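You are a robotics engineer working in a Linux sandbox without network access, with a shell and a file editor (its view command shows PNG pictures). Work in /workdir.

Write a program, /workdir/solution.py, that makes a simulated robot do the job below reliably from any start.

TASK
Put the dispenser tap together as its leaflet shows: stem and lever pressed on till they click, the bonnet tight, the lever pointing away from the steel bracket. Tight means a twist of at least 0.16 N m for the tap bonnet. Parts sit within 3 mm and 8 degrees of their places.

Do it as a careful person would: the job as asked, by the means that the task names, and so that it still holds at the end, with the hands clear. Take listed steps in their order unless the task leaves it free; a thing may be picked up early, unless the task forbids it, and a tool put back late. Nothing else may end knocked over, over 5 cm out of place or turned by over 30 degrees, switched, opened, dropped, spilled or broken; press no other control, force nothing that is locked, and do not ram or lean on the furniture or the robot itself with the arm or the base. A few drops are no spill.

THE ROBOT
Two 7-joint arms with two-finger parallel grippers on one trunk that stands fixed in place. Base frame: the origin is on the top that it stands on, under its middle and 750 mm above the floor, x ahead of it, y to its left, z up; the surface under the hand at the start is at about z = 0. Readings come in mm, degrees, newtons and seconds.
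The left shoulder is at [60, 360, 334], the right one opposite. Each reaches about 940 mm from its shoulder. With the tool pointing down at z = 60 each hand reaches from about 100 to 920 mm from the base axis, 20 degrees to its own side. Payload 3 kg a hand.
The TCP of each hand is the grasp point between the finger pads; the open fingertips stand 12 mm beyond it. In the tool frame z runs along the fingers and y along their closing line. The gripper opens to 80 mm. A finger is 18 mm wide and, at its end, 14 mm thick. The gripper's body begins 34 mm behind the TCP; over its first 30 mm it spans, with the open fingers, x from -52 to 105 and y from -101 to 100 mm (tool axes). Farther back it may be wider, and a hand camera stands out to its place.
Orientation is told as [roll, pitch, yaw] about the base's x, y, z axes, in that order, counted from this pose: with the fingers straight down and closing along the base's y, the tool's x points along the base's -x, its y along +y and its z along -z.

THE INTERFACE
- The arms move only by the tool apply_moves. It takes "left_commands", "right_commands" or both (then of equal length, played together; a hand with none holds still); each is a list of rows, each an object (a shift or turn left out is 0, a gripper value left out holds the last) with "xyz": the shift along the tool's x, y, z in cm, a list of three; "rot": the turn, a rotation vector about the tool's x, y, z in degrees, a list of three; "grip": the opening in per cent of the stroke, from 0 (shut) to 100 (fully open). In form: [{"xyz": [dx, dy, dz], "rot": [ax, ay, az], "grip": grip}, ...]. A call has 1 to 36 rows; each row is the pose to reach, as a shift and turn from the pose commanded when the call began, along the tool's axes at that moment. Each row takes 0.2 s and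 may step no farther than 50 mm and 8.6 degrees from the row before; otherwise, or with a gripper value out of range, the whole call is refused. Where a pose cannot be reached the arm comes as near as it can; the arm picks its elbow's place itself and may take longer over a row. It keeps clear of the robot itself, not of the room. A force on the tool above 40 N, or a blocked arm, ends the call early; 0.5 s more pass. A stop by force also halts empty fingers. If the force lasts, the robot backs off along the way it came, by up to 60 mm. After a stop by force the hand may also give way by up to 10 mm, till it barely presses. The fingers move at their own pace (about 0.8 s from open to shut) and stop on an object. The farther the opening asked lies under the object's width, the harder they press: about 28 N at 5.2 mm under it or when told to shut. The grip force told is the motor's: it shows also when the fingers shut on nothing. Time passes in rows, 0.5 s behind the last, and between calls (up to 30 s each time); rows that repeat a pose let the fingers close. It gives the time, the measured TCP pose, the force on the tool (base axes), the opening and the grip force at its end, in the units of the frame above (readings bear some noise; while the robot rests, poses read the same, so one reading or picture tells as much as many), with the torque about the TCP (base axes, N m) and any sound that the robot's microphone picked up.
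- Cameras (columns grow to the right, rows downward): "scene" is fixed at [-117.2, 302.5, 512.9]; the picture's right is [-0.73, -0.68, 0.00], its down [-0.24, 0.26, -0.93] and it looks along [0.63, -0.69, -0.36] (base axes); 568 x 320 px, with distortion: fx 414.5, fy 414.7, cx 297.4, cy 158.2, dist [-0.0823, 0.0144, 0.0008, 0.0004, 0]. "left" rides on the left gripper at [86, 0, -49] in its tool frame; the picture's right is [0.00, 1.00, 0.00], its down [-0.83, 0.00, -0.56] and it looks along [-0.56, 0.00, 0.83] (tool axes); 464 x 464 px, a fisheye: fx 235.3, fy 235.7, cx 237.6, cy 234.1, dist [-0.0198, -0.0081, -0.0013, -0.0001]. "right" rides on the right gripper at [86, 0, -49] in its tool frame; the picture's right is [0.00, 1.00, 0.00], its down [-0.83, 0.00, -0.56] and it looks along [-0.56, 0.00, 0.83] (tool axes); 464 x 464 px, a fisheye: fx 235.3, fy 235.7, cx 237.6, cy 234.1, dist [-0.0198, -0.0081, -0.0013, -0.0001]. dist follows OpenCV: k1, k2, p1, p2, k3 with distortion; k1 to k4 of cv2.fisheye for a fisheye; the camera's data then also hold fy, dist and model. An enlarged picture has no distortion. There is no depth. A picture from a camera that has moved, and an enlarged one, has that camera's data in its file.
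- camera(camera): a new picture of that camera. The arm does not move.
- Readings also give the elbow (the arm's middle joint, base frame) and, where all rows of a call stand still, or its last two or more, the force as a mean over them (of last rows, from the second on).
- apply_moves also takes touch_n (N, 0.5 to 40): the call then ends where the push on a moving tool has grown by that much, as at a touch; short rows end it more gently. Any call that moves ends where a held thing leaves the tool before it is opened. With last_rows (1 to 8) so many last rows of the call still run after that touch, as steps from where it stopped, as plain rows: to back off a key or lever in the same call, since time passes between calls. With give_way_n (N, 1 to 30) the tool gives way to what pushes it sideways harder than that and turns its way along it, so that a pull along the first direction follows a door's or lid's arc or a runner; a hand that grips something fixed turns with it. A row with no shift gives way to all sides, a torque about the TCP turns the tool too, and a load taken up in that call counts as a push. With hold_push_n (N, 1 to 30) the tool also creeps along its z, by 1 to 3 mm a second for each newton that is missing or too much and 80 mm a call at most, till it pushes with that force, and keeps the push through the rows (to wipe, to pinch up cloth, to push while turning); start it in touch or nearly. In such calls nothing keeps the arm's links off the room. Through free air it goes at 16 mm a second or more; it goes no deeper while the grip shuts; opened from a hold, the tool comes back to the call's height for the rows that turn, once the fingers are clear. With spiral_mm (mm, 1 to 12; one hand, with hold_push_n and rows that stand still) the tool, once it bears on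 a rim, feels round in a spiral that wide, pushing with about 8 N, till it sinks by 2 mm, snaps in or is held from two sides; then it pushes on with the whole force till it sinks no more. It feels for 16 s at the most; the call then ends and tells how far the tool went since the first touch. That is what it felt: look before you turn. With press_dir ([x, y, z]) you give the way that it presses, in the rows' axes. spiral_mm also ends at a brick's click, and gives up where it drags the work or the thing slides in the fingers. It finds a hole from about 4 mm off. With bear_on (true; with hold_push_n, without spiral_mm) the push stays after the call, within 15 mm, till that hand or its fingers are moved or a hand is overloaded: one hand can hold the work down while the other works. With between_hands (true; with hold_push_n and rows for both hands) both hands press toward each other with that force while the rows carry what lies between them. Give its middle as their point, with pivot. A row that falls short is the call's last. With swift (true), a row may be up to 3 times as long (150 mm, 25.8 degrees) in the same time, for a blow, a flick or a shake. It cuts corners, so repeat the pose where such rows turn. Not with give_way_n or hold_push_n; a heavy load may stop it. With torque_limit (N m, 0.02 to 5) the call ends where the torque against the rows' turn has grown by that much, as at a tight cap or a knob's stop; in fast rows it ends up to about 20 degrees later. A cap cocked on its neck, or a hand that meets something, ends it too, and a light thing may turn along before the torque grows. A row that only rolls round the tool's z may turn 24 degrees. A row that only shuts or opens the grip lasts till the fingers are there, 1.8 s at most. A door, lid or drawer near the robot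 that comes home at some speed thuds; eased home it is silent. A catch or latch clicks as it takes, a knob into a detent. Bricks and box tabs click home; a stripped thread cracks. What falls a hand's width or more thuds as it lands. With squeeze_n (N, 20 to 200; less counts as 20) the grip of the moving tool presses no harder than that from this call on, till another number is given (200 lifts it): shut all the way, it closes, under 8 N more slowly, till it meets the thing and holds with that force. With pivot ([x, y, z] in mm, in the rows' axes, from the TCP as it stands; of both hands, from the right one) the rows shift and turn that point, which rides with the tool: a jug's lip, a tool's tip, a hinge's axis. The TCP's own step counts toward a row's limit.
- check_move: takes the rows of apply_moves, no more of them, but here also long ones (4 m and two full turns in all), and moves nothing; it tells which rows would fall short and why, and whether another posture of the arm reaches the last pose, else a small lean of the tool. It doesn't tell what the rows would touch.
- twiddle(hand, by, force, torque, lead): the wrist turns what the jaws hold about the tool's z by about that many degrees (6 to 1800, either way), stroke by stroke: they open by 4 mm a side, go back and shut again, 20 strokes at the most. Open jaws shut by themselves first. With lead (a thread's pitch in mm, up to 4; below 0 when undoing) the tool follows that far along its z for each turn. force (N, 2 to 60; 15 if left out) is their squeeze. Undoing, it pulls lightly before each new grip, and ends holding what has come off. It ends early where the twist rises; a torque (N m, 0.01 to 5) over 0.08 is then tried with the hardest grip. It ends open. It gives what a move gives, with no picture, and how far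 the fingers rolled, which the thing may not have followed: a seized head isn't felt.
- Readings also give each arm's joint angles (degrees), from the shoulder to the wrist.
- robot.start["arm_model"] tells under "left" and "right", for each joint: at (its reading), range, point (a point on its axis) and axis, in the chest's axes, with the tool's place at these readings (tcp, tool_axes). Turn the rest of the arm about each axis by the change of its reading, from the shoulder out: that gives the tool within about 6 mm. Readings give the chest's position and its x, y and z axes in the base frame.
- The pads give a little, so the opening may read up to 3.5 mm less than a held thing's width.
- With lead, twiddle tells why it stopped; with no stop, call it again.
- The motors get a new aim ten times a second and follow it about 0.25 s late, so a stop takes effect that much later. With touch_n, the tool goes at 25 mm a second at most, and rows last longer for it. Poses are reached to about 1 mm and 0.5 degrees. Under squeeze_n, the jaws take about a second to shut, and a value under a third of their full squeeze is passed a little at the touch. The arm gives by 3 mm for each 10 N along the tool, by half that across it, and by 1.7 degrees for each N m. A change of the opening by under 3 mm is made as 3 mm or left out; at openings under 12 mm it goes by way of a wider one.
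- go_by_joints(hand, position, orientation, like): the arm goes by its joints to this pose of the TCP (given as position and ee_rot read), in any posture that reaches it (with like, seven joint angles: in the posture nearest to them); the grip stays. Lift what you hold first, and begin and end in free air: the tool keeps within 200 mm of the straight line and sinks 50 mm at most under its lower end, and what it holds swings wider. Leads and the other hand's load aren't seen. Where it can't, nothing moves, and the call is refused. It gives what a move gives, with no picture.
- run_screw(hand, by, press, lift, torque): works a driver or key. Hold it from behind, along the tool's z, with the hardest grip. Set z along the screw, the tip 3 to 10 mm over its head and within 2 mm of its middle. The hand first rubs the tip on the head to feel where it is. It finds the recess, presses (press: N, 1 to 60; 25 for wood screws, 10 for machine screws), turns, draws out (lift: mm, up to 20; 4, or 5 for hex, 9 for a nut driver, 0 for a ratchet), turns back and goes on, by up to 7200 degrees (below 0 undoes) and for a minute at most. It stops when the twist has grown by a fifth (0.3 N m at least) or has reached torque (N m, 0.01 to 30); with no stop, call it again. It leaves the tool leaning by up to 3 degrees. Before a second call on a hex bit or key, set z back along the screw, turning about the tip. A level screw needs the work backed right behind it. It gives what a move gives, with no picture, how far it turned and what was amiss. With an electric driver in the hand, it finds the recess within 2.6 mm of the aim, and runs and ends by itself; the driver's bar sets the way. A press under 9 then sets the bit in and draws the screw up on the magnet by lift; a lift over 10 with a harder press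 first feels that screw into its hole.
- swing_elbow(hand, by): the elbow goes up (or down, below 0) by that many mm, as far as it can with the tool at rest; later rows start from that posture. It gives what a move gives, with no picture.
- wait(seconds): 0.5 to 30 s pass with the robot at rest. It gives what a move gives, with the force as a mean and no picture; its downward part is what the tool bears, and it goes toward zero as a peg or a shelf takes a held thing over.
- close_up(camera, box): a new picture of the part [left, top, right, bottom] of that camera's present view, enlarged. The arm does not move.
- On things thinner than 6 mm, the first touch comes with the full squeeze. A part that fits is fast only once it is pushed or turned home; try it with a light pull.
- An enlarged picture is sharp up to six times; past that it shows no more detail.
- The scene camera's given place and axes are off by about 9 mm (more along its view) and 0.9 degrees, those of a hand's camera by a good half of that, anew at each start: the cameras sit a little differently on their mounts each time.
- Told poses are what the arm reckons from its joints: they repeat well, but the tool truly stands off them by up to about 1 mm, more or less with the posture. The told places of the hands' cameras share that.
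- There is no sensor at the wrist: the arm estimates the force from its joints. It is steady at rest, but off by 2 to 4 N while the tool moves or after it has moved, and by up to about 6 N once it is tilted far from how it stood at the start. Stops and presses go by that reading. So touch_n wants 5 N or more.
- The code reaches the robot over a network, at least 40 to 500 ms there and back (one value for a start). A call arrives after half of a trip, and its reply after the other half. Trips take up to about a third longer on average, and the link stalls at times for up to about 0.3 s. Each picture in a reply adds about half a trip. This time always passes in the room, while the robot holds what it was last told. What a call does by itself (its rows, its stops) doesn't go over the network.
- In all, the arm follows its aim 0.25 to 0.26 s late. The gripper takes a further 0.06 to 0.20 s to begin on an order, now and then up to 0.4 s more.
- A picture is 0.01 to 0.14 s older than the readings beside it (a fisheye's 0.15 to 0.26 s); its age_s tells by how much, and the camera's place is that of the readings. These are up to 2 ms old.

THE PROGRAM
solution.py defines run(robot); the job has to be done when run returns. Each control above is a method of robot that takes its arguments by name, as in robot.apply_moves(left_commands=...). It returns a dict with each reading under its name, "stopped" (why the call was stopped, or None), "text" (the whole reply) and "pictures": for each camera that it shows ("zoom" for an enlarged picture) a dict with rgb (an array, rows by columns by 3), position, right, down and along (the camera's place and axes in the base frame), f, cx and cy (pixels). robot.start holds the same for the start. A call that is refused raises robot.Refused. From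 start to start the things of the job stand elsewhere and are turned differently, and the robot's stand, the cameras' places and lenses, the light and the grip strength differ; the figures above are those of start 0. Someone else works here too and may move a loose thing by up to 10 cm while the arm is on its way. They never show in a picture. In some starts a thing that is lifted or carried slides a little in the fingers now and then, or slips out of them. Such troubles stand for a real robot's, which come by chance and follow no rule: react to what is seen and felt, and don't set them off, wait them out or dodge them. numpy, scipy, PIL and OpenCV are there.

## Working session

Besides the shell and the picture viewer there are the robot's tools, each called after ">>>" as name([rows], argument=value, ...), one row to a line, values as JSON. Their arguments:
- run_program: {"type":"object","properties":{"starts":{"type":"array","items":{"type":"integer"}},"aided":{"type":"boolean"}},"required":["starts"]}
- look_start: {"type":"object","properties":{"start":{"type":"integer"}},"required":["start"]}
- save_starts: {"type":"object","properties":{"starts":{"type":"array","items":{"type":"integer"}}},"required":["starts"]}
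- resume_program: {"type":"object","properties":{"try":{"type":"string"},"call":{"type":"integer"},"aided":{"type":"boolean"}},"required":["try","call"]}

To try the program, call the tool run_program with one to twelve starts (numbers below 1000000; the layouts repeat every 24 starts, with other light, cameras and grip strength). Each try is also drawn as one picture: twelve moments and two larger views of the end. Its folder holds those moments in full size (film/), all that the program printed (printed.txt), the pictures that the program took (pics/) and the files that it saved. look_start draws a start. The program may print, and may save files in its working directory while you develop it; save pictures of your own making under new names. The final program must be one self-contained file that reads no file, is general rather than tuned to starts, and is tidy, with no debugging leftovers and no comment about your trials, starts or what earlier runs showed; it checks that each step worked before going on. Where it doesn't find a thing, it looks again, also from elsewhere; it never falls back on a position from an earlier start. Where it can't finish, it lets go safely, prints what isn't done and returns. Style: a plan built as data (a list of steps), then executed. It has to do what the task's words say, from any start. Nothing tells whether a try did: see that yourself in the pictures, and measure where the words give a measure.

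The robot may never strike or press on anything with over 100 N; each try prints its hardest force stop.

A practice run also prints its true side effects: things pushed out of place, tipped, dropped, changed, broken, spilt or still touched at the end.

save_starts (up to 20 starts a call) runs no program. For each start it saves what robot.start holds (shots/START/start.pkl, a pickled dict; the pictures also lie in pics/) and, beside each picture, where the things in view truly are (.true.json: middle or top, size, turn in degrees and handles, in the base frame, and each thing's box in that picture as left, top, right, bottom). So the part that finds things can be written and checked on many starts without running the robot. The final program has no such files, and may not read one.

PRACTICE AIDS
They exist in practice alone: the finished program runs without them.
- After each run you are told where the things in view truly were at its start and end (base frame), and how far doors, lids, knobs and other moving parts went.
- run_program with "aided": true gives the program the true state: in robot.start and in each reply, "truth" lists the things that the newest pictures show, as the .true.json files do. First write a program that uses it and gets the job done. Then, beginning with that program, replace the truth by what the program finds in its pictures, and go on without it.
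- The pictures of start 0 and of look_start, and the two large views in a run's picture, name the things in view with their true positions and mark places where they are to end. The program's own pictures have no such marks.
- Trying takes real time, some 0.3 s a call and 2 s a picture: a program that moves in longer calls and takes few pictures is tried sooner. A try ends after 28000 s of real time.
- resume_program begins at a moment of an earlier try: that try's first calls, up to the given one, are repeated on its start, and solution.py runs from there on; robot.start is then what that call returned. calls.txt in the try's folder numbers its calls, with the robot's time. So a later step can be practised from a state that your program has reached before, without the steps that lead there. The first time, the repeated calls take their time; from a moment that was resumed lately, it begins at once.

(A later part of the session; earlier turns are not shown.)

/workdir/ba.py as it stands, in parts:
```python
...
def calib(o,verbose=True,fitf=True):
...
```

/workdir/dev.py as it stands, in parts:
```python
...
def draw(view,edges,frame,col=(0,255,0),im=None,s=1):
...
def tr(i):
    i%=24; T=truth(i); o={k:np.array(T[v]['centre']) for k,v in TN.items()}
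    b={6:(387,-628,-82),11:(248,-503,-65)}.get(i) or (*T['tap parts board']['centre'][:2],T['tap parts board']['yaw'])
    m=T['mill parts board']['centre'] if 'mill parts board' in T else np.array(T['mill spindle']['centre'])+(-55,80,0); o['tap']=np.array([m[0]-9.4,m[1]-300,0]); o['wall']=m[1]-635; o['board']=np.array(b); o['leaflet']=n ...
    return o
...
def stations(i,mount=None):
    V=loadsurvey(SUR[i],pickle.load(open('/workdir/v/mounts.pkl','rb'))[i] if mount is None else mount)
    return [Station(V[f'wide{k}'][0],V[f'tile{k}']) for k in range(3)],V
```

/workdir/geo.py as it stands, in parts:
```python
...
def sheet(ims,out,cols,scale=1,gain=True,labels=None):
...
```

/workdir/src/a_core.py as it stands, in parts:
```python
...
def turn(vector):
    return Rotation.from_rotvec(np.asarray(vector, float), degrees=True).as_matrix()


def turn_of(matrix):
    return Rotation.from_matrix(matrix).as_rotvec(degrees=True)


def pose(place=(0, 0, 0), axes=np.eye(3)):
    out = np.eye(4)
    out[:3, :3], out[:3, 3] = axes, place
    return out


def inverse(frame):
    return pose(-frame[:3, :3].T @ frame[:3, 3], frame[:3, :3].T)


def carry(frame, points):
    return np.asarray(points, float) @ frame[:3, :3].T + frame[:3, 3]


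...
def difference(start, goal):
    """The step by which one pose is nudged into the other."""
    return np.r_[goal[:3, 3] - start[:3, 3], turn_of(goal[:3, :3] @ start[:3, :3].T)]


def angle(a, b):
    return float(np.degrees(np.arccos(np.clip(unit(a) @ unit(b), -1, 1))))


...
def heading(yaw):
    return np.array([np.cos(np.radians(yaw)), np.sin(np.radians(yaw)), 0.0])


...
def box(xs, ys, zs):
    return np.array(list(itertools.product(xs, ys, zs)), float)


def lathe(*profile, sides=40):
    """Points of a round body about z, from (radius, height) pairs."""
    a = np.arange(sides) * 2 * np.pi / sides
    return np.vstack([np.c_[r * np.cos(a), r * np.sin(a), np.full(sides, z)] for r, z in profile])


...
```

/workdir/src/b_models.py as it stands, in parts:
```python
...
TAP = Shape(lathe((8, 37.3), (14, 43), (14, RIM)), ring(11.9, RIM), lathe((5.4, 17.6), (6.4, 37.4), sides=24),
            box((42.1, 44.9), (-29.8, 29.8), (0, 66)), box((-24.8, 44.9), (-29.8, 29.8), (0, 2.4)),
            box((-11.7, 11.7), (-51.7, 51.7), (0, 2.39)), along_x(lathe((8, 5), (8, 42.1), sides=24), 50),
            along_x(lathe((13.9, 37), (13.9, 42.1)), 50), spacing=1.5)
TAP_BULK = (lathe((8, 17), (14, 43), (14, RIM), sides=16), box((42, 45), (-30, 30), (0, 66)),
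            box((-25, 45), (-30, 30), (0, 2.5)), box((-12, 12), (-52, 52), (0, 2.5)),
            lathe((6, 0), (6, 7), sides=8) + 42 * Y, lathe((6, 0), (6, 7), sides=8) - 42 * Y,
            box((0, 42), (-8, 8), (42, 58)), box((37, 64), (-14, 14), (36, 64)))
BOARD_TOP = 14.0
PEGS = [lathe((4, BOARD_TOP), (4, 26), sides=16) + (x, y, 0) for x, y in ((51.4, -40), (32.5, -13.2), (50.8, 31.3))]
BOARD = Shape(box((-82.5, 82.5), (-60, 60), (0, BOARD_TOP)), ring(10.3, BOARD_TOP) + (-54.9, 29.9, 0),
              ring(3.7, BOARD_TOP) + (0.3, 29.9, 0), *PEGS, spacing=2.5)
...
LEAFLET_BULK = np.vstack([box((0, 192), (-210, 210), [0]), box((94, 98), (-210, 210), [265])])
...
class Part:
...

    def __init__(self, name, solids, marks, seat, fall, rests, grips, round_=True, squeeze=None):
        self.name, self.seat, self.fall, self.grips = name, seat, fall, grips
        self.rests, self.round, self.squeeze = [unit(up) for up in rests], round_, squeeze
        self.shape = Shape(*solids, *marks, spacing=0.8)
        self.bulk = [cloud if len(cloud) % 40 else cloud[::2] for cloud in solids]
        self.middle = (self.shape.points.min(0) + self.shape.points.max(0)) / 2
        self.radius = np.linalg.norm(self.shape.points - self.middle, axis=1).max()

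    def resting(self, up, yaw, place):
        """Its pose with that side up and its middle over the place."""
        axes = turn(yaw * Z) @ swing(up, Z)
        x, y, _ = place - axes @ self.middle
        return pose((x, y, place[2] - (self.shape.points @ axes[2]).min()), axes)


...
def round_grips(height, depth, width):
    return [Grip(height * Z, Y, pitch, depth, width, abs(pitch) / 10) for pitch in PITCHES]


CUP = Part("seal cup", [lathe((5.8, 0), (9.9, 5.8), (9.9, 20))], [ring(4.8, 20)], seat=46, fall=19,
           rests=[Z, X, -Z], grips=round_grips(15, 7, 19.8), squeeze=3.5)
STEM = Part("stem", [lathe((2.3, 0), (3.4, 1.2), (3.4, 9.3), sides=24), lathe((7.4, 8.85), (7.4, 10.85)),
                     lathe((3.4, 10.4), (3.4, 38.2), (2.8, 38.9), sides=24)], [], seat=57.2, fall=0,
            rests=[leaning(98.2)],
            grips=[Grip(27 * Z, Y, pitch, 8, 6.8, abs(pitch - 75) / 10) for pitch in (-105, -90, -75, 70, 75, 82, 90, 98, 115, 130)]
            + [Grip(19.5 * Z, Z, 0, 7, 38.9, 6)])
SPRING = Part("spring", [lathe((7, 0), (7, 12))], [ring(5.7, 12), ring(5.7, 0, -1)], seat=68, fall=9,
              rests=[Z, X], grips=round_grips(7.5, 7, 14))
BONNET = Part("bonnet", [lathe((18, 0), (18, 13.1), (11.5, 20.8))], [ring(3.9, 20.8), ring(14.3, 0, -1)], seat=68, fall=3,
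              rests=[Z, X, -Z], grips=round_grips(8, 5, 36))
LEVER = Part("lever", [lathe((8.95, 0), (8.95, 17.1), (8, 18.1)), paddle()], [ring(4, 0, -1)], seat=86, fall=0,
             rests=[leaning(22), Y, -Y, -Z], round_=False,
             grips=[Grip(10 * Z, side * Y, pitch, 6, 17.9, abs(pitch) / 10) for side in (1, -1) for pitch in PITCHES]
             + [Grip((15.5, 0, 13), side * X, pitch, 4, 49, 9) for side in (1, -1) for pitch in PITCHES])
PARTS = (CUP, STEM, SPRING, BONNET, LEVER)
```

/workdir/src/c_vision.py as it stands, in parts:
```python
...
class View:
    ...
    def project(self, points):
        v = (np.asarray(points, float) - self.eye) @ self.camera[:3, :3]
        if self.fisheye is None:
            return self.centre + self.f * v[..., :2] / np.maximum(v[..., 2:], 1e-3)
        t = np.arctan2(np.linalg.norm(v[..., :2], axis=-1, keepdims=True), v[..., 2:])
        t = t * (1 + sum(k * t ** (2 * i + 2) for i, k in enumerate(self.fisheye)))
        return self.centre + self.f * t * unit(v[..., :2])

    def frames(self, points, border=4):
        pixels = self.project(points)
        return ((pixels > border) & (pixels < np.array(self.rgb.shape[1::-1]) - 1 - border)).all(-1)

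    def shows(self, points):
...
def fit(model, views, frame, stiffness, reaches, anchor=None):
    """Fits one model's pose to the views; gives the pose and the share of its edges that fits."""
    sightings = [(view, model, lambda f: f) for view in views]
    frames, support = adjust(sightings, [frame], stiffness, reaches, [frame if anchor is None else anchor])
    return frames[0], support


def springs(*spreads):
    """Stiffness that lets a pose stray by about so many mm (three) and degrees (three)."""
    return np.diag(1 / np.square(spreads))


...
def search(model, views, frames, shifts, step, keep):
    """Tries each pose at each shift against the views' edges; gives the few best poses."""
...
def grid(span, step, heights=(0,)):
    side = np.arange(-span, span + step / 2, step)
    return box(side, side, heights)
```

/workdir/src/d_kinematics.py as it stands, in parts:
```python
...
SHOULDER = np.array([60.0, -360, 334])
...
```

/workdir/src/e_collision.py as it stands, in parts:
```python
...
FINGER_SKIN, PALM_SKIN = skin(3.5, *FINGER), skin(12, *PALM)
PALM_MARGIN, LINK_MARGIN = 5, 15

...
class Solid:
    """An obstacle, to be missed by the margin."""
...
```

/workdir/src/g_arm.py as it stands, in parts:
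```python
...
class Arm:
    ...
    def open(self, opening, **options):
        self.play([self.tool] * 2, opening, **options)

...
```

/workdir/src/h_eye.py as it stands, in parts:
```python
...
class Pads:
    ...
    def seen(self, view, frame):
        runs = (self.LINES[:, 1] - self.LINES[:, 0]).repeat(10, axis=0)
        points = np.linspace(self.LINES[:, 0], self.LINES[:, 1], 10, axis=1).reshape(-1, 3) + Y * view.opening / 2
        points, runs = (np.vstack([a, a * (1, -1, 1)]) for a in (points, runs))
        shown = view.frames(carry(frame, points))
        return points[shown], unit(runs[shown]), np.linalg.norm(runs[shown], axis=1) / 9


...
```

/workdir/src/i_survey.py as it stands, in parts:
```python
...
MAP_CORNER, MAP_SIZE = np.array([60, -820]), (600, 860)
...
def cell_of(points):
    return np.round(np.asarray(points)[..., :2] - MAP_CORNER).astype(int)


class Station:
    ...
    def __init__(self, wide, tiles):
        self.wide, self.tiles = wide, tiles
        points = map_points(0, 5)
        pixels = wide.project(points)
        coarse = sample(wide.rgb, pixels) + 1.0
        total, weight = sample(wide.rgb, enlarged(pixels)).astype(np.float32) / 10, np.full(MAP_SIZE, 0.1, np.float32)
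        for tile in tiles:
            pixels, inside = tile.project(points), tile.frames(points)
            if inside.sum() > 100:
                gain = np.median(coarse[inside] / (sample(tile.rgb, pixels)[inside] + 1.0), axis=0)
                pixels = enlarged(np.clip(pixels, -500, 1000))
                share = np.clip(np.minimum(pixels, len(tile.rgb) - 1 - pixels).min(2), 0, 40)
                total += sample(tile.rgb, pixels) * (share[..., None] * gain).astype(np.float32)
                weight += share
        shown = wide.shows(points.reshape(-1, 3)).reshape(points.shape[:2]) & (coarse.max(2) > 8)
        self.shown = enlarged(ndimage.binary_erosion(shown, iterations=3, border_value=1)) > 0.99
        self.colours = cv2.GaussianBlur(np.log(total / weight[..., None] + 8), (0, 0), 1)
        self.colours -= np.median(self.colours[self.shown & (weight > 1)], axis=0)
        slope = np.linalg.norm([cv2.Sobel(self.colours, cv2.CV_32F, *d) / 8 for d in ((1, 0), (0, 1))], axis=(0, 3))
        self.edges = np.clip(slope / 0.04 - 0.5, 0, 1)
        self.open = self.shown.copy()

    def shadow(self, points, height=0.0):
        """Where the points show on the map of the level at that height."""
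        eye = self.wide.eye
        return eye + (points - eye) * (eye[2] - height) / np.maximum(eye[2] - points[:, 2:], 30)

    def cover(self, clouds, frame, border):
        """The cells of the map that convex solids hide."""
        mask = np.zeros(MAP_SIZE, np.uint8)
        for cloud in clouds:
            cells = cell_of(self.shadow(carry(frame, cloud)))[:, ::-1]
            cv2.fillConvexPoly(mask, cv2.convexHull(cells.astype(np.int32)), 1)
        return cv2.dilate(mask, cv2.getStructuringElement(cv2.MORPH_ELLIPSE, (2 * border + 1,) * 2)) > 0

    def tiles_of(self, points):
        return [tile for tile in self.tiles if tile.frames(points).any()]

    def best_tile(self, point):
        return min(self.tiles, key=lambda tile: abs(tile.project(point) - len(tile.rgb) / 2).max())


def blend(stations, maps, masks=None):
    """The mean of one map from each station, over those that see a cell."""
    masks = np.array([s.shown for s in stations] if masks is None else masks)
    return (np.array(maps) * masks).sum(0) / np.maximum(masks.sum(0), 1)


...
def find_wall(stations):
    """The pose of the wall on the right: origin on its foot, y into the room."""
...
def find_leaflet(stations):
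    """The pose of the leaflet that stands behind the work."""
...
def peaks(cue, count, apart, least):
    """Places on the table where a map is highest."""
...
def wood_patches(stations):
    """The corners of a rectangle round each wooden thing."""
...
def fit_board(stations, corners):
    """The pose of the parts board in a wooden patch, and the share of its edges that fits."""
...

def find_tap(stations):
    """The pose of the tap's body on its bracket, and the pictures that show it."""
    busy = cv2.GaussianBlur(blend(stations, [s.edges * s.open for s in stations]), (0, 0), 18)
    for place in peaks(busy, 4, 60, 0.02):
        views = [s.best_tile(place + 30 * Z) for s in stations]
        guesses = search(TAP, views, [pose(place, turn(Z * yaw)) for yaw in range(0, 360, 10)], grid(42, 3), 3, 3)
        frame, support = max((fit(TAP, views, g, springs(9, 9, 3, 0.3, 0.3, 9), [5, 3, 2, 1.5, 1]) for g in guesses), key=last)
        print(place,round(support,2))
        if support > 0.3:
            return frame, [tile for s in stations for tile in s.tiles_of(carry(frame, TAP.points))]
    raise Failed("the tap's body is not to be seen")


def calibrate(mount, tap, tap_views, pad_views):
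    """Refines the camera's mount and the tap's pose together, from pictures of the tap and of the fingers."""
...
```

```bash
cd /workdir && python3 - <<'E'
s=open('src/i_survey.py').read()
s=s.replace(" & (coarse.max(2) > 8)","")
s=s.replace("        print(place,round(support,2))\n","")
open('src/i_survey.py','w').write(s)
s=open('src/c_vision.py').read()
s=s.replace('''        return ((pixels > border) & (pixels < np.array(self.rgb.shape[1::-1]) - 1 - border)).all(-1)
''','''        inside = ((pixels > border) & (pixels < np.array(self.rgb.shape[1::-1]) - 1 - border)).all(-1)
        return inside & ((points - self.eye) @ self.camera[:3, 2] > 0.48 * np.linalg.norm(points - self.eye, axis=-1))
''')
open('src/c_vision.py','w').write(s)
E
cat > t2.py <<'E'
from dev import *
import time
M0=pickle.load(open('v/mounts.pkl','rb')); out=[]
for i in range(24):
    S,V=stations(i); T=tr(i); t=time.time()
    wall=find_wall(S); lf=find_leaflet(S); P=wood_patches(S)
    for s in S:
        s.open&=~s.cover([LEAFLET_BULK],lf,8)&~s.cover([box((-900,900),(0,-900),[0])],wall,8)&~s.cover([lathe((90,0),(75,250))],pose(SHOULDER*(1,1,0)),10)
        for c in P: s.open&=~s.cover([c,c+25*Z],np.eye(4),10)
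    try: tap,views=find_tap(S)
    except Failed as e: print(i,e); continue
    pv=V['pads']+V['pads0']+V['pads1']+V['pads2']
    m,tap2,sup=calibrate(M0[i],tap,views,pv)
    print(i,len(views),(tap[:3,3]-T['tap']).round(1),(tap2[:3,3]-T['tap']).round(1),turn_of(tap2[:3,:3]).round(1),round(sup,2),difference(M0[i],m).round(2),round(time.time()-t,1))
    out.append((m,tap2))
pickle.dump(out,open('v/calib.pkl','wb'))
E
python3 t2.py
```

```text
0 10 [-1.   0.1  1.3] [-0.7  0.6  0.3] [-0.  -0.  -0.1] 0.72 [ 0.06  0.07  0.04 -0.2  -0.04  0.17] 2.5
1 10 [-3.1  1.   0.3] [-0.9  0.3 -1. ] [-0. -0. -0.] 0.76 [ 0.35  0.14  0.54  0.17 -0.38 -0.01] 2.5
2 7 [-1.4 -1.3 -0.1] [-0.6 -0.7 -0.3] [-0.  0.  0.] 0.73 [ 0.15 -0.6   0.27 -0.06 -0.17 -0.32] 2.2
3 10 [ 0.5 -0.3 -1.2] [-0.7  0.6 -0.5] [-0. -0.  0.] 0.75 [-0.08 -0.62 -0.25 -0.01  0.15 -0.39] 2.2
4 8 [-0.3  1.9 -1.1] [-0.2  0.  -0.5] [ 0.  -0.  -0.3] 0.71 [-0.13  0.86 -0.35  0.06  0.21  0.5 ] 2.3
5 8 [-3.6 -1.4 -0.7] [ 0.4  1.1 -0.1] [ 0. -0.  0.] 0.71 [ 0.44 -0.44  0.27 -0.63 -0.36  0.13] 2.3
6 8 [-1.4  0.4 -0.1] [-0.5  0.1 -0.3] [ 0.  -0.   0.2] 0.75 [ 0.17  0.19  0.23 -0.05 -0.16  0.15] 2.2
7 8 [-1.   0.3  0.4] [ 0.5  1.3 -0.7] [ 0.  -0.   0.1] 0.73 [ 0.46 -0.41  0.6  -0.05 -0.41 -0.22] 2.4
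8 10 [-1.9 -2.2  1.1] [-0.3  0.5 -0.4] [-0.  -0.   0.1] 0.75 [ 0.41 -1.08  0.64 -0.33 -0.41 -0.44] 2.4
9 8 [-3.1 -3.  -1.5] [-0.7 -0.3 -0.3] [-0. -0. -0.] 0.76 [ 0.37 -0.94  0.43 -0.48 -0.31 -0.28] 2.9
10 8 [-0.4 -1.2 -0.1] [ 0.8 -1.1 -0.5] [ 0.   0.  -0.5] 0.72 [ 0.19  0.05  0.21 -0.06 -0.18  0.08] 2.2
11 10 [-1.8 -1.8  2.6] [-1.2  1.  -0.2] [-0. -0.  0.] 0.62 [ 0.58 -1.74  0.5  -0.41 -0.39 -0.76] 2.2
12 8 [-0.7  0.7 -0.6] [ 0.5 -1.  -1.5] [ 0.  -0.  -0.3] 0.7 [ 0.1   0.78  0.01  0.13 -0.06  0.46] 2.2
13 8 [1.8 3.9 1. ] [-0.5 -1.1  0.1] [ 0.   0.  -0.4] 0.66 [-0.08  1.16 -0.11  0.89  0.15  0.26] 2.3
14 8 [-0.2  3.4 -0.7] [-1.   1.4 -0.5] [0. 0. 0.] 0.7 [-0.05  0.5  -0.16  0.32  0.1   0.14] 2.4
15 8 [ 2.6  0.3 -0.2] [ 0.3  0.7 -0.4] [ 0.  -0.  -0.1] 0.72 [-0.   -0.79  0.01  0.3  -0.04 -0.72] 2.4
16 8 [ 1.5 -0.2 -0.3] [ 0.7  0.1 -0.7] [ 0.  -0.  -0.2] 0.71 [ 0.3  -0.64  0.28  0.18 -0.2  -0.5 ] 2.4
17 8 [-4.7  1.7  0.2] [ 0.2  0.4 -0.6] [ 0.  -0.  -0.3] 0.69 [ 0.9   0.29  1.34 -0.08 -0.88  0.23] 2.5
18 8 [-0.5  2.6  0.6] [ 0.7  0.2 -1.1] [ 0.  -0.  -0.1] 0.72 [ 0.27  1.    0.28  0.3  -0.21  0.41] 2.7
19 10 [-0.  -1.2 -0.8] [-0.6  0.1 -0.3] [-0.  -0.   0.2] 0.78 [-0.05 -0.77 -0.06 -0.13  0.04 -0.45] 2.6
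20 8 [-2.7  3.5  2.2] [ 0.6  0.7 -0.1] [ 0.  -0.  -0.2] 0.67 [ 0.48  0.93  0.76  0.19 -0.51  0.47] 2.7
21 8 [-1.9 -0.4  0.5] [ 0.9 -0.4 -0.7] [ 0.  -0.  -0.1] 0.71 [ 0.34  0.35  0.44 -0.16 -0.34  0.31] 2.3
22 10 [ 1.6  2.5 -2.7] [-0.1  0.  -0.5] [-0.  0. -0.] 0.71 [-0.37  0.81 -0.85  0.27  0.47  0.3 ] 2.4
23 8 [ 0.5 -0.9 -1.9] [-0.3  0.3 -0.7] [ 0.  -0.  -0.1] 0.7 [-0.03 -0.7  -0.04 -0.1   0.02 -0.34] 2.3
```

```bash
cd /workdir && cat > t3.py <<'E'
from dev import *
C=pickle.load(open('v/calib.pkl','rb'))
for i in range(0,24,2):
    S,V=stations(i,C[i][0]); T=tr(i); o=[]
    for n,p in [(n,T[n]) for n in ('seal cup','lever','stem','bonnet')]+[('wood',np.r_[T['board'][:2],14])]:
        c=np.median([s.colours[tuple(cell_of(s.shadow(p[None])[0]))] for s in S],0)
        if n=='bonnet': c=np.median([s.colours[tuple(cell_of(s.shadow(p[None]+(0,8,10))[0]))] for s in S],0)
        o.append('%s %5.2f %5.2f %5.2f'%(n[:4],c.mean(),c[0]-c[1],c[1]-c[2]))
    print(i,' | '.join(o))
E
python3 t3.py
```

```text
0 seal -0.46  0.68  0.37 | leve -0.63 -0.46 -0.51 | stem -1.08 -0.03 -0.08 | bonn  0.38  0.02  0.04 | wood -0.31  0.17  0.26
2 seal -0.54  0.72  0.44 | leve -0.51 -0.48 -0.57 | stem -1.06 -0.01 -0.07 | bonn  0.56  0.00 -0.03 | wood  0.12  0.21  0.30
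4 seal -0.46  0.62  0.37 | leve -0.20 -0.58 -0.54 | stem -0.43 -0.01 -0.01 | bonn -0.11  0.00  0.02 | wood  0.11  0.16  0.32
6 seal -0.82  0.53  0.09 | leve -0.33 -0.58 -0.58 | stem -0.87  0.02 -0.11 | bonn  0.38  0.03 -0.02 | wood -0.64  0.10  0.20
8 seal -0.52  0.66  0.33 | leve -0.59 -0.51 -0.58 | stem -0.65 -0.01 -0.00 | bonn  0.21 -0.01 -0.00 | wood -0.06  0.19  0.28
10 seal -0.62  0.67  0.38 | leve -0.31 -0.55 -0.55 | stem -0.29 -0.03 -0.02 | bonn -0.07 -0.01  0.02 | wood  0.20  0.17  0.29
12 seal -0.76  0.63  0.28 | leve -0.78 -0.40 -0.48 | stem -0.84 -0.04 -0.03 | bonn  0.43 -0.01  0.03 | wood -0.05  0.17  0.31
14 seal -1.09  0.73  0.37 | leve -0.42 -0.54 -0.47 | stem -1.31 -0.04 -0.07 | bonn  0.70 -0.00  0.03 | wood  0.16  0.17  0.32
16 seal -0.33  0.60  0.27 | leve -0.44 -0.60 -0.55 | stem -0.64 -0.04 -0.05 | bonn  0.77 -0.00  0.02 | wood  0.25  0.18  0.29
18 seal -0.58  0.57  0.24 | leve -0.45 -0.57 -0.51 | stem -1.14 -0.04 -0.03 | bonn  0.61 -0.01  0.02 | wood  0.12  0.16  0.29
20 seal -0.17  0.61  0.30 | leve -0.36 -0.44 -0.50 | stem -0.88 -0.03 -0.05 | bonn  0.20  0.01  0.03 | wood  0.11  0.17  0.31
22 seal -0.66  0.66  0.20 | leve -0.44 -0.47 -0.51 | stem -1.39 -0.01 -0.03 | bonn  0.49 -0.01  0.00 | wood  0.03  0.18  0.29
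```

```bash
cd /workdir && python3 - <<'E'
s=open('src/i_survey.py').read()
s+='''

def locate(part, views, place, span, levels):
    """The likeliest pose of a part that lies near the place, and the share of its edges that fits."""
    def best_of(guesses, shifts, tilt):
        return max((fit(part.shape, views, guess, springs(9, 9, tilt / 3, tilt, tilt, 30), [3, 2, 1.3, 1, 0.7, 0.7])
                    for guess in search(part.shape, views, guesses, shifts, 1.5, 3)), key=last)

    found = []
    for up in part.rests:
        yaws = [0] if part.round and abs(up[2]) > 0.99 else range(0, 360, 12)
        frame, support = best_of([part.resting(up, yaw, (*place[:2], level)) for yaw in yaws for level in levels], grid(span, 1.5), 0.5)
        found.append((frame, support - 0.04 * bool(found)))
    for frame, _ in sorted(found, key=last)[-2:]:
        middle = carry(frame, part.middle)
        leans = [pose(middle, turn(by * heading(yaw))) @ pose(-middle) @ frame for by in (0, 18, 36) for yaw in range(0, 360, 30)]
        frame, support = best_of(leans, grid(4.5, 1.5, (-6, -3, 0, 3, 6)), 15)
        found.append((frame, support - 0.1))
    return found


class World:
    """What stands on the table: the obstacles and the poses of the loose parts."""

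    def __init__(self):
        self.tap, self.board, self.fixed, self.places = None, None, [], {}

    def read_surroundings(self, stations):
        wall, leaflet, patches = find_wall(stations), find_leaflet(stations), wood_patches(stations)
        self.fixed = [Solid([box((-400, 1400), (-1400, 900), (-200, 0))]),
                      Solid([box((-900, 900), (-300, 0), (0, 1500))], wall, 3),
                      Solid([LEAFLET_BULK], leaflet, 4), Solid([box((-250, 70), (-35, 35), (0, 1200))])]
        for station in stations:
            station.block([LEAFLET_BULK], leaflet, 8)
            station.block([box((-900, 900), (-900, 0), [0])], wall, 5)
            station.block([lathe((90, 0), (75, 250))], pose(SHOULDER * (1, 1, 0)), 10)
        if self.tap is None:
            self.tap, self.tap_views = find_tap(stations, patches)
        boards = [(None, 0.35)]
        for corners in patches:
            if corners[:, 1].min() < self.tap[1, 3] + 60:
                boards.append(fit_board(stations, corners))
                continue
            x, y, _ = corners.min(0)
            kit = [box((x, 900), (y, 900), (0, 140)), box((x - 40, 900), (y + 110, 900), (0, 280))]
            self.fixed.append(Solid(kit, margin=5))
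            for station in stations:
                station.block(kit[:1], np.eye(4), 10)
        self.board = max(boards, key=last)[0]
        self.fixed.append(Solid(TAP_BULK, self.tap, 1.5))
        if self.board is not None:
            self.fixed.append(Solid([BOARD.clouds[0], *PEGS], self.board, 0.5))

    def levels(self, place):
        """The heights that a part near that place may lie on."""
        if self.board is None:
            return [0.0]
        outside = (abs(carry(inverse(self.board), place)) - BOARD.points.max(0))[:2].max()
        return [level for level, possible in ((0.0, outside > -22), (BOARD_TOP, outside < 22)) if possible]

    def blockers(self):
        things = [(TAP, self.tap), (BOARD, self.board)] + [(part.shape, frame) for part, frame in self.places.items()]
        return [(shape, frame) for shape, frame in things if frame is not None]

    def read_parts(self, stations, parts):
        """Finds as many of the parts as it can."""
        self.places = {}
        for station in stations:
            station.block(TAP.clouds, self.tap, 4)
            if self.board is not None:
                station.mute(BOARD, self.board)
        for part in (LEVER, CUP, STEM, BONNET, SPRING):
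            if part not in parts:
                continue
            cue = cv2.GaussianBlur(blend(stations, [s.cue(part) for s in stations], [s.open for s in stations]), (0, 0), part.radius / 2.5)
            best = (None, 0.3)
            for place in peaks(cue, 4, 20, 0.3 * cue.max()):
                views = [s.best_tile(place) for s in stations]
                for view in views:
                    view.blockers[1:] = self.blockers()
                f = locate(part, views, place, 15, self.levels(place))
                print('   ', part.name, place, cue[tuple(cell_of(place))].round(2), np.array([a[1] for a in f]))
                best = max(best, *f, key=last)
            if best[0] is not None:
                self.places[part] = best[0]
                for station in stations:
                    station.block(part.bulk, best[0], 4)
'''
s=s.replace('''    def tiles_of(self''','''    def block(self, clouds, frame, border):
        self.open &= ~self.cover(clouds, frame, border)

    def mute(self, model, frame):
        """Takes a known thing's edges out of the map."""
        mask = np.zeros(MAP_SIZE, np.uint8)
        for row, column in cell_of(self.shadow(carry(frame, model.seen(self.wide, frame)[0]))):
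            cv2.circle(mask, (int(column), int(row)), 4, 1, -1)
        self.edges[mask > 0] = 0

    def cue(self, part):
        """Where the map has the look of the part."""
        red, green, blue = np.moveaxis(self.colours, 2, 0)
        if part is CUP:
            return red - green > 0.4
        if part is LEVER:
            return blue - red > 0.6
        if part is STEM:
            around = cv2.morphologyEx(green, cv2.MORPH_CLOSE, np.ones((25, 25), np.uint8))
            return np.clip((around - green) / 0.4 - 0.5, 0, 1) * (abs(red - blue) < 0.3) * cv2.blur(self.edges, (9, 9))
        return self.edges

    def tiles_of(self''')
s=s.replace('''def find_tap(stations):
    """The pose of the tap's body on its bracket, and the pictures that show it."""
    busy = cv2.GaussianBlur(blend(stations, [s.edges * s.open for s in stations]), (0, 0), 18)
''','''def find_tap(stations, patches):
    """The pose of the tap's body on its bracket, and the pictures that show it."""
    woods = [np.vstack([corners, corners + 25 * Z]) for corners in patches]
    busy = blend(stations, [s.edges * s.open * ~s.cover(woods, np.eye(4), 10) for s in stations])
    busy = cv2.GaussianBlur(busy, (0, 0), 18)
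''')
open('src/i_survey.py','w').write(s)
E
cat > t3.py <<'E'
from dev import *
import time
C=pickle.load(open('v/calib.pkl','rb')); ims=[]
for i in map(int,sys.argv[1:]):
    S,V=stations(i,C[i][0]); T=tr(i); t=time.time()
    w=World(); w.tap=C[i][1]; w.read_surroundings(S); w.read_parts(S,PARTS)
    print(i,round(time.time()-t),[(carry(w.places[p],p.middle)-T[p.name]).round().tolist()+[round(angle(w.places[p][:3,2],Z))] if p in w.places else None for p in PARTS])
E
python3 t3.py 0 9 13
```

```text
    lever [ 256. -456.    0.] 0.53 [0.76 0.36 0.33 0.41 0.46 0.68]
    lever [ 245. -473.    0.] 0.42 [0.76 0.37 0.39 0.41 0.41 0.68]
    lever [ 265. -438.    0.] 0.28 [0.76 0.38 0.33 0.41 0.46 0.68]
    lever [ 236. -455.    0.] 0.25 [0.48 0.23 0.32 0.3  0.28 0.65]
    seal cup [ 283. -546.    0.] 0.84 [0.86 0.3  0.51 0.72 0.78]
    stem [ 389. -581.    0.] 0.57 [0.66 0.56]
    stem [ 396. -325.    0.] 0.41 [0.46 0.33]
    stem [ 378. -598.    0.] 0.32 [0.66 0.56]
    stem [ 389. -344.    0.] 0.21 [0.37 0.49]
    bonnet [60. 23.  0.] 0.75 [0.23 0.41 0.12 0.22 0.39]
    bonnet [ 60. -18.   0.] 0.72 [0.28 0.27 0.23 0.34 0.43]
    bonnet [ 497. -466.    0.] 0.67 [0.18 0.24 0.12 0.17 0.22]
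    bonnet [ 468. -414.    0.] 0.64 [0.93 0.33 0.5  0.55 0.82]
    spring [67. 26.  0.] 0.96 [0.31 0.46 0.36 0.31]
    spring [ 497. -467.    0.] 0.95 [0.56 0.44 0.46 0.53]
    spring [ 60. -23.   0.] 0.94 [0.17 0.35 0.34 0.42]
    spring [ 395. -309.    0.] 0.93 [0.33 0.64 0.52 0.46]
0 49 [[0.0, 0.0, 0.0, 0], [-0.0, 1.0, 0.0, 98], [-109.0, 164.0, 1.0, 90], [0.0, 1.0, 1.0, 0], [0.0, -0.0, 0.0, 22]]
    lever [ 322. -592.    0.] 0.61 [0.34 0.29 0.28 0.31 0.34 0.6 ]
    lever [ 302. -593.    0.] 0.41 [0.36 0.25 0.29 0.31 0.31 0.22]
    lever [ 341. -585.    0.] 0.36 [0.34 0.31 0.28 0.25 0.23 0.38]
    lever [ 313. -610.    0.] 0.24 [0.39 0.3  0.28 0.28 0.36 0.29]
    seal cup [ 450. -584.    0.] 0.87 [0.89 0.49 0.3  0.4  0.79]
    stem [ 457. -464.    0.] 0.56 [0.67 0.57]
    stem [ 468. -447.    0.] 0.31 [0.5  0.57]
    stem [ 392. -403.    0.] 0.29 [0.46 0.34]
    stem [ 265. -528.    0.] 0.18 [0.38 0.43]
    bonnet [ 60. -12.   0.] 0.73 [0.19 0.24 0.26 0.51 0.44]
    bonnet [64. 27.  0.] 0.63 [0.29 0.39 0.11 0.32 0.42]
    bonnet [ 396. -408.    0.] 0.61 [0.2  0.28 0.18 0.15 0.3 ]
    bonnet [69.  6.  0.] 0.59 [0.23 0.32 0.21 0.32 0.33]
    spring [ 394. -405.    0.] 0.92 [0.32 0.59 0.3  0.76]
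    spring [ 326. -571.    0.] 0.83 [0.35 0.31 0.48 0.38]
    spring [ 175. -588.    0.] 0.8 [0.38 0.4  0.45 0.36]
    spring [ 265. -547.    0.] 0.8 [0.61 0.48 0.43 0.51]
9 48 [[-1.0, -0.0, -0.0, 0], [-0.0, 0.0, 0.0, 98], [121.0, 113.0, -11.0, 84], [-104.0, 596.0, 4.0, 53], [-0.0, -0.0, -2.0, 46]]
    lever [ 251. -413.    0.] 0.61 [0.7  0.31 0.29 0.43 0.46 0.65]
    lever [ 269. -422.    0.] 0.47 [0.7  0.32 0.36 0.41 0.49 0.65]
    lever [ 234. -402.    0.] 0.36 [0.26 0.26 0.25 0.4  0.26 0.47]
    lever [ 252. -433.    0.] 0.21 [0.36 0.26 0.26 0.25 0.29 0.63]
    seal cup [ 233. -263.    0.] 0.79 [0.88 0.47 0.39 0.41 0.77]
    stem [ 401. -229.    0.] 0.63 [0.61 0.5 ]
    stem [ 414. -245.    0.] 0.53 [0.61 0.5 ]
    stem [ 392. -211.    0.] 0.33 [0.34 0.38]
    stem [ 390. -246.    0.] 0.24 [0.35 0.42]
    bonnet [60. 17.  0.] 0.74 [0.18 0.55 0.15 0.38 0.7 ]
    bonnet [ 60. -27.   0.] 0.7 [0.18 0.21 0.19 0.33 0.33]
    bonnet [ 299. -518.    0.] 0.68 [0.21 0.22 0.17 0.19 0.19]
    bonnet [ 449. -511.    0.] 0.65 [0.73 0.3  0.35 0.42 0.63]
    spring [69. 18.  0.] 0.97 [0.38 0.57 0.46 0.63]
    spring [ 68. -28.   0.] 0.94 [0.22 0.33 0.39 0.31]
    spring [ 299. -519.    0.] 0.93 [0.6  0.54 0.45 0.52]
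    spring [ 395. -209.    0.] 0.92 [0.36 0.6  0.32 0.53]
13 45 [[-0.0, -1.0, 0.0, 0], [-0.0, -1.0, 0.0, 98], [-244.0, 537.0, 4.0, 85], [-1.0, -2.0, 0.0, 0], [-1.0, -1.0, 0.0, 22]]
```

```bash
cd /workdir && python3 - <<'E'
s=open('src/i_survey.py').read()
old=s[s.index("def locate"):s.index("class World")]
new='''def best_fit(part, views, guesses, shifts, tilt):
    """Searches among poses and shifts of a part and fits the likeliest, letting them lean by about tilt."""
    stiffness = springs(9, 9, tilt / 3, tilt, tilt, 30)
    return max((fit(part.shape, views, guess, stiffness, [3, 2, 1.3, 1, 0.7, 0.7])
                for guess in search(part.shape, views, guesses, shifts, 1.5, 3)), key=last)


def locate(part, views, place, span, levels):
    """The likeliest pose of a part that lies near the place, and the share of its edges that fits.

    Unusual ways to lie are tried, and preferred, only where the usual one fits badly.
    """
    found = []
    for up in part.rests:
        yaws = [0] if part.round and abs(up[2]) > 0.99 else range(0, 360, 12)
        guesses = [part.resting(up, yaw, (*place[:2], level)) for yaw in yaws for level in levels]
        frame, support = best_fit(part, views, guesses, grid(span, 1.5), 0.5)
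        if support > part.sure and not found:
            return frame, support
        found.append((frame, support - 0.05 * bool(found)))
    for frame, _ in [found[0], *sorted(found[1:], key=last)[-1:]]:
        middle = carry(frame, part.middle)
        turns = [np.eye(3)] + [turn(by * heading(yaw)) for by in (18, 36) for yaw in range(0, 360, 30)]
        leans = [pose(middle, axes) @ pose(-middle) @ frame for axes in turns]
        frame, support = best_fit(part, views, leans, grid(4.5, 1.5, (-6, -3, 0, 3, 6)), 15)
        found.append((frame, support - 0.1))
    return max(found, key=last)


'''
s=s.replace(old,new)
s=s.replace("Solid([box((-250, 70), (-35, 35), (0, 1200))])]","Solid([TRUNK])]")
s=s.replace('''            station.block([lathe((90, 0), (75, 250))], pose(SHOULDER * (1, 1, 0)), 10)
''','''            station.block([lathe((90, 0), (75, 250)) + SHOULDER * (1, 1, 0), TRUNK], np.eye(4), 12)
''')
s=s.replace("station.block(TAP.clouds, self.tap, 4)","station.block(TAP_BULK, self.tap, 4)")
s=s.replace("part.radius / 2.5","part.radius / 1.7")
s=s.replace('''                f = locate(part, views, place, 15, self.levels(place))
                print('   ', part.name, place, cue[tuple(cell_of(place))].round(2), np.array([a[1] for a in f]))
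                best = max(best, *f, key=last)
''','''                f = locate(part, views, place, 15, self.levels(place))
                print(part.name[:4], cue[tuple(cell_of(place))].round(2), round(f[1],2), end=' | ')
                best = max(best, f, key=last)
                if best[1] > part.sure - 0.1:
                    break
''')
s=s.replace("peaks(cue, 4, 20, 0.3 * cue.max())","peaks(cue, 3, int(part.radius) + 10, 0.5 * cue.max())")
open('src/i_survey.py','w').write(s)
s=open('src/b_models.py').read()
s=s.replace("round_=True, squeeze=None):","sure, round_=True, squeeze=None):")
s=s.replace("self.name, self.seat, self.fall, self.grips = name, seat, fall, grips","self.name, self.seat, self.fall, self.grips, self.sure = name, seat, fall, grips, sure")
s=s.replace("19.8), squeeze=3.5)","19.8), sure=0.7, squeeze=3.5)")
s=s.replace("38.9, 6)])","38.9, 6)], sure=0.55)")
s=s.replace("round_grips(7.5, 7, 14))","round_grips(7.5, 7, 14), sure=0.5)")
s=s.replace("round_grips(8, 5, 36))","round_grips(8, 5, 36), sure=0.65)")
s=s.replace("round_=False,","round_=False, sure=0.6,")
open('src/b_models.py','w').write(s)
s=open('src/e_collision.py').read()
s=s.replace("PALM_MARGIN, LINK","TRUNK = box((-250, 70), (-35, 35), (0, 1200))\nPALM_MARGIN, LINK")
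open('src/e_collision.py','w').write(s)
E
cat > t3.py <<'E'
from dev import *
import time
C=pickle.load(open('v/calib.pkl','rb')); ims=[]
for i in map(int,sys.argv[1:]):
    S,V=stations(i,C[i][0]); T=tr(i); t=time.time()
    w=World(); w.tap=C[i][1]; w.read_surroundings(S); w.read_parts(S,PARTS)
    print('\n  ',i,round(time.time()-t),[(int(np.linalg.norm(carry(w.places[p],p.middle)-T[p.name])),round(angle(w.places[p][:3,2],Z))) if p in w.places else None for p in PARTS],flush=True)
    pickle.dump((w.tap,w.board,[(s.shape.clouds,s.margin) for s in w.fixed],{p.name:f for p,f in w.places.items()}),open(f'v/world{i}.pkl','wb'))
E
export OMP_NUM_THREADS=1 OPENBLAS_NUM_THREADS=1; python3 t3.py $(seq 0 11) > v/a.txt 2>&1 & python3 t3.py $(seq 12 23) > v/b.txt 2>&1; wait; cat v/a.txt v/b.txt
```

```text
leve 0.37 0.76 | seal 0.63 0.86 | stem 0.36 0.66 | bonn 0.54 0.93 | spri 0.88 0.56 | 
   0 4 [(0, 0), (0, 98), (0, 0), (0, 0), (0, 22)]
leve 0.39 0.63 | seal 0.54 0.78 | stem 0.31 0.65 | bonn 0.55 0.82 | spri 0.84 0.57 | 
   1 4 [(0, 0), (0, 98), (0, 0), (0, 0), (1, 22)]
leve 0.41 0.73 | seal 0.67 0.71 | stem 0.35 0.7 | bonn 0.57 0.79 | spri 0.92 0.6 | 
   2 4 [(0, 0), (1, 98), (0, 0), (1, 0), (0, 22)]
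leve 0.39 0.68 | seal 0.65 0.88 | stem 0.32 0.62 | bonn 0.54 0.88 | spri 0.85 0.55 | 
   3 9 [(0, 0), (0, 98), (0, 0), (0, 0), (1, 4)]
leve 0.37 0.72 | seal 0.57 0.9 | stem 0.31 0.71 | bonn 0.62 0.87 | spri 0.9 0.58 | 
   4 4 [(0, 0), (0, 98), (2, 0), (0, 0), (0, 22)]
leve 0.41 0.78 | seal 0.56 0.85 | stem 0.31 0.69 | bonn 0.58 0.86 | spri 0.78 0.28 | spri 0.7 0.41 | 
   5 8 [(0, 0), (1, 98), (174, 95), (1, 0), (1, 22)]
leve 0.42 0.32 | seal 0.56 0.85 | stem 0.39 0.65 | bonn 0.54 0.88 | spri 0.88 0.55 | 
   6 9 [(0, 0), (0, 98), (1, 13), (0, 0), (8, 180)]
leve 0.43 0.68 | seal 0.57 0.8 | stem 0.24 0.32 | stem 0.24 0.6 | bonn 0.59 0.84 | spri 0.84 0.56 | 
   7 6 [(1, 0), (1, 98), (3, 0), (1, 0), (1, 22)]
leve 0.36 0.79 | seal 0.64 0.83 | stem 0.32 0.69 | bonn 0.59 0.91 | spri 0.81 0.56 | 
   8 5 [(0, 0), (0, 98), (0, 0), (0, 0), (0, 22)]
leve 0.41 0.62 | seal 0.65 0.89 | stem 0.37 0.57 | bonn 0.47 0.92 | spri 0.66 0.61 | 
   9 10 [(0, 0), (0, 98), (1, 0), (0, 0), (1, 46)]
leve 0.4 0.71 | seal 0.62 0.88 | stem 0.37 0.51 | bonn 0.6 0.84 | spri 0.8 0.58 | 
   10 5 [(2, 0), (5, 94), (3, 0), (1, 0), (2, 22)]
leve 0.42 0.72 | seal 0.55 0.74 | stem 0.33 0.64 | bonn 0.4 0.26 | bonn 0.34 0.66 | spri 0.78 0.6 | 
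   11 9 [(1, 0), (1, 98), (288, 92), (1, 0), (2, 22)]
leve 0.41 0.67 | seal 0.54 0.77 | stem 0.32 0.66 | bonn 0.55 0.8 | spri 0.89 0.57 | 
   12 11 [(2, 0), (2, 98), (3, 0), (2, 34), (1, 3)]
leve 0.4 0.7 | seal 0.54 0.88 | stem 0.42 0.61 | bonn 0.56 0.73 | spri 0.87 0.6 | 
   13 4 [(0, 0), (1, 98), (2, 0), (2, 0), (1, 22)]
leve 0.42 0.77 | seal 0.61 0.89 | stem 0.31 0.63 | bonn 0.61 0.86 | spri 0.87 0.61 | 
   14 4 [(1, 0), (0, 98), (1, 0), (0, 0), (1, 22)]
leve 0.38 0.76 | seal 0.56 0.91 | stem 0.32 0.66 | bonn 0.57 0.93 | spri 0.89 0.58 | 
   15 4 [(1, 0), (1, 98), (1, 0), (1, 0), (0, 22)]
leve 0.42 0.77 | seal 0.58 0.85 | stem 0.3 0.67 | bonn 0.58 0.82 | spri 0.85 0.6 | 
   16 4 [(0, 0), (0, 98), (2, 0), (1, 0), (1, 22)]
leve 0.39 0.68 | seal 0.59 0.78 | stem 0.28 0.67 | bonn 0.6 0.82 | spri 0.87 0.52 | 
   17 8 [(0, 0), (0, 98), (1, 0), (1, 0), (0, 5)]
leve 0.39 0.73 | seal 0.56 0.82 | stem 0.28 0.67 | bonn 0.58 0.92 | spri 0.85 0.55 | 
   18 8 [(1, 0), (1, 98), (2, 0), (1, 0), (1, 3)]
leve 0.43 0.79 | seal 0.56 0.84 | stem 0.37 0.65 | bonn 0.55 0.91 | spri 0.76 0.3 | spri 0.73 0.53 | 
   19 7 [(0, 0), (0, 98), (1, 0), (0, 0), (0, 22)]
leve 0.4 0.7 | seal 0.58 0.72 | stem 0.29 0.56 | bonn 0.62 0.83 | spri 0.87 0.56 | 
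   20 4 [(1, 0), (1, 98), (1, 0), (0, 0), (0, 22)]
leve 0.39 0.83 | seal 0.58 0.84 | stem 0.3 0.67 | bonn 0.42 0.28 | bonn 0.39 0.9 | spri 0.88 0.5 | 
   21 9 [(1, 0), (1, 98), (3, 9), (1, 0), (0, 22)]
leve 0.16 0.68 | seal 0.59 0.78 | stem 0.33 0.67 | bonn 0.54 0.88 | spri 0.85 0.5 | 
   22 4 [(0, 0), (1, 99), (2, 0), (1, 0), (1, 22)]
leve 0.4 0.76 | seal 0.6 0.85 | stem 0.31 0.68 | bonn 0.64 0.84 | spri 0.79 0.38 | spri 0.67 0.63 | 
   23 8 [(0, 0), (0, 98), (155, 95), (0, 0), (0, 22)]
```

```bash
cd /workdir && cat > t4.py <<'E'
from dev import *
C=pickle.load(open('v/calib.pkl','rb')); ims=[]
def crop(v,model,f,p,h=45):
    u=v.project(p); im=draw(v,model,f,s=3); u=(u*3).astype(int); im=np.pad(im,((200,200),(200,200),(0,0)))
    return im[u[1]+200-3*h:u[1]+200+3*h,u[0]+200-3*h:u[0]+200+3*h]
for i,P in ((5,SPRING),(11,SPRING),(23,SPRING),(6,LEVER)):
    S,V=stations(i,C[i][0]); T=tr(i); W=pickle.load(open(f'v/world{i}.pkl','rb')); f=W[3][P.name]
    for p in (T[P.name],carry(f,P.middle)):
        for s in S: ims.append(crop(s.best_tile(p),P.shape,f,p))
sheet(ims,'v/m1.png',6,gain=False)
E
python3 t4.py
```

```text
(no output)
```

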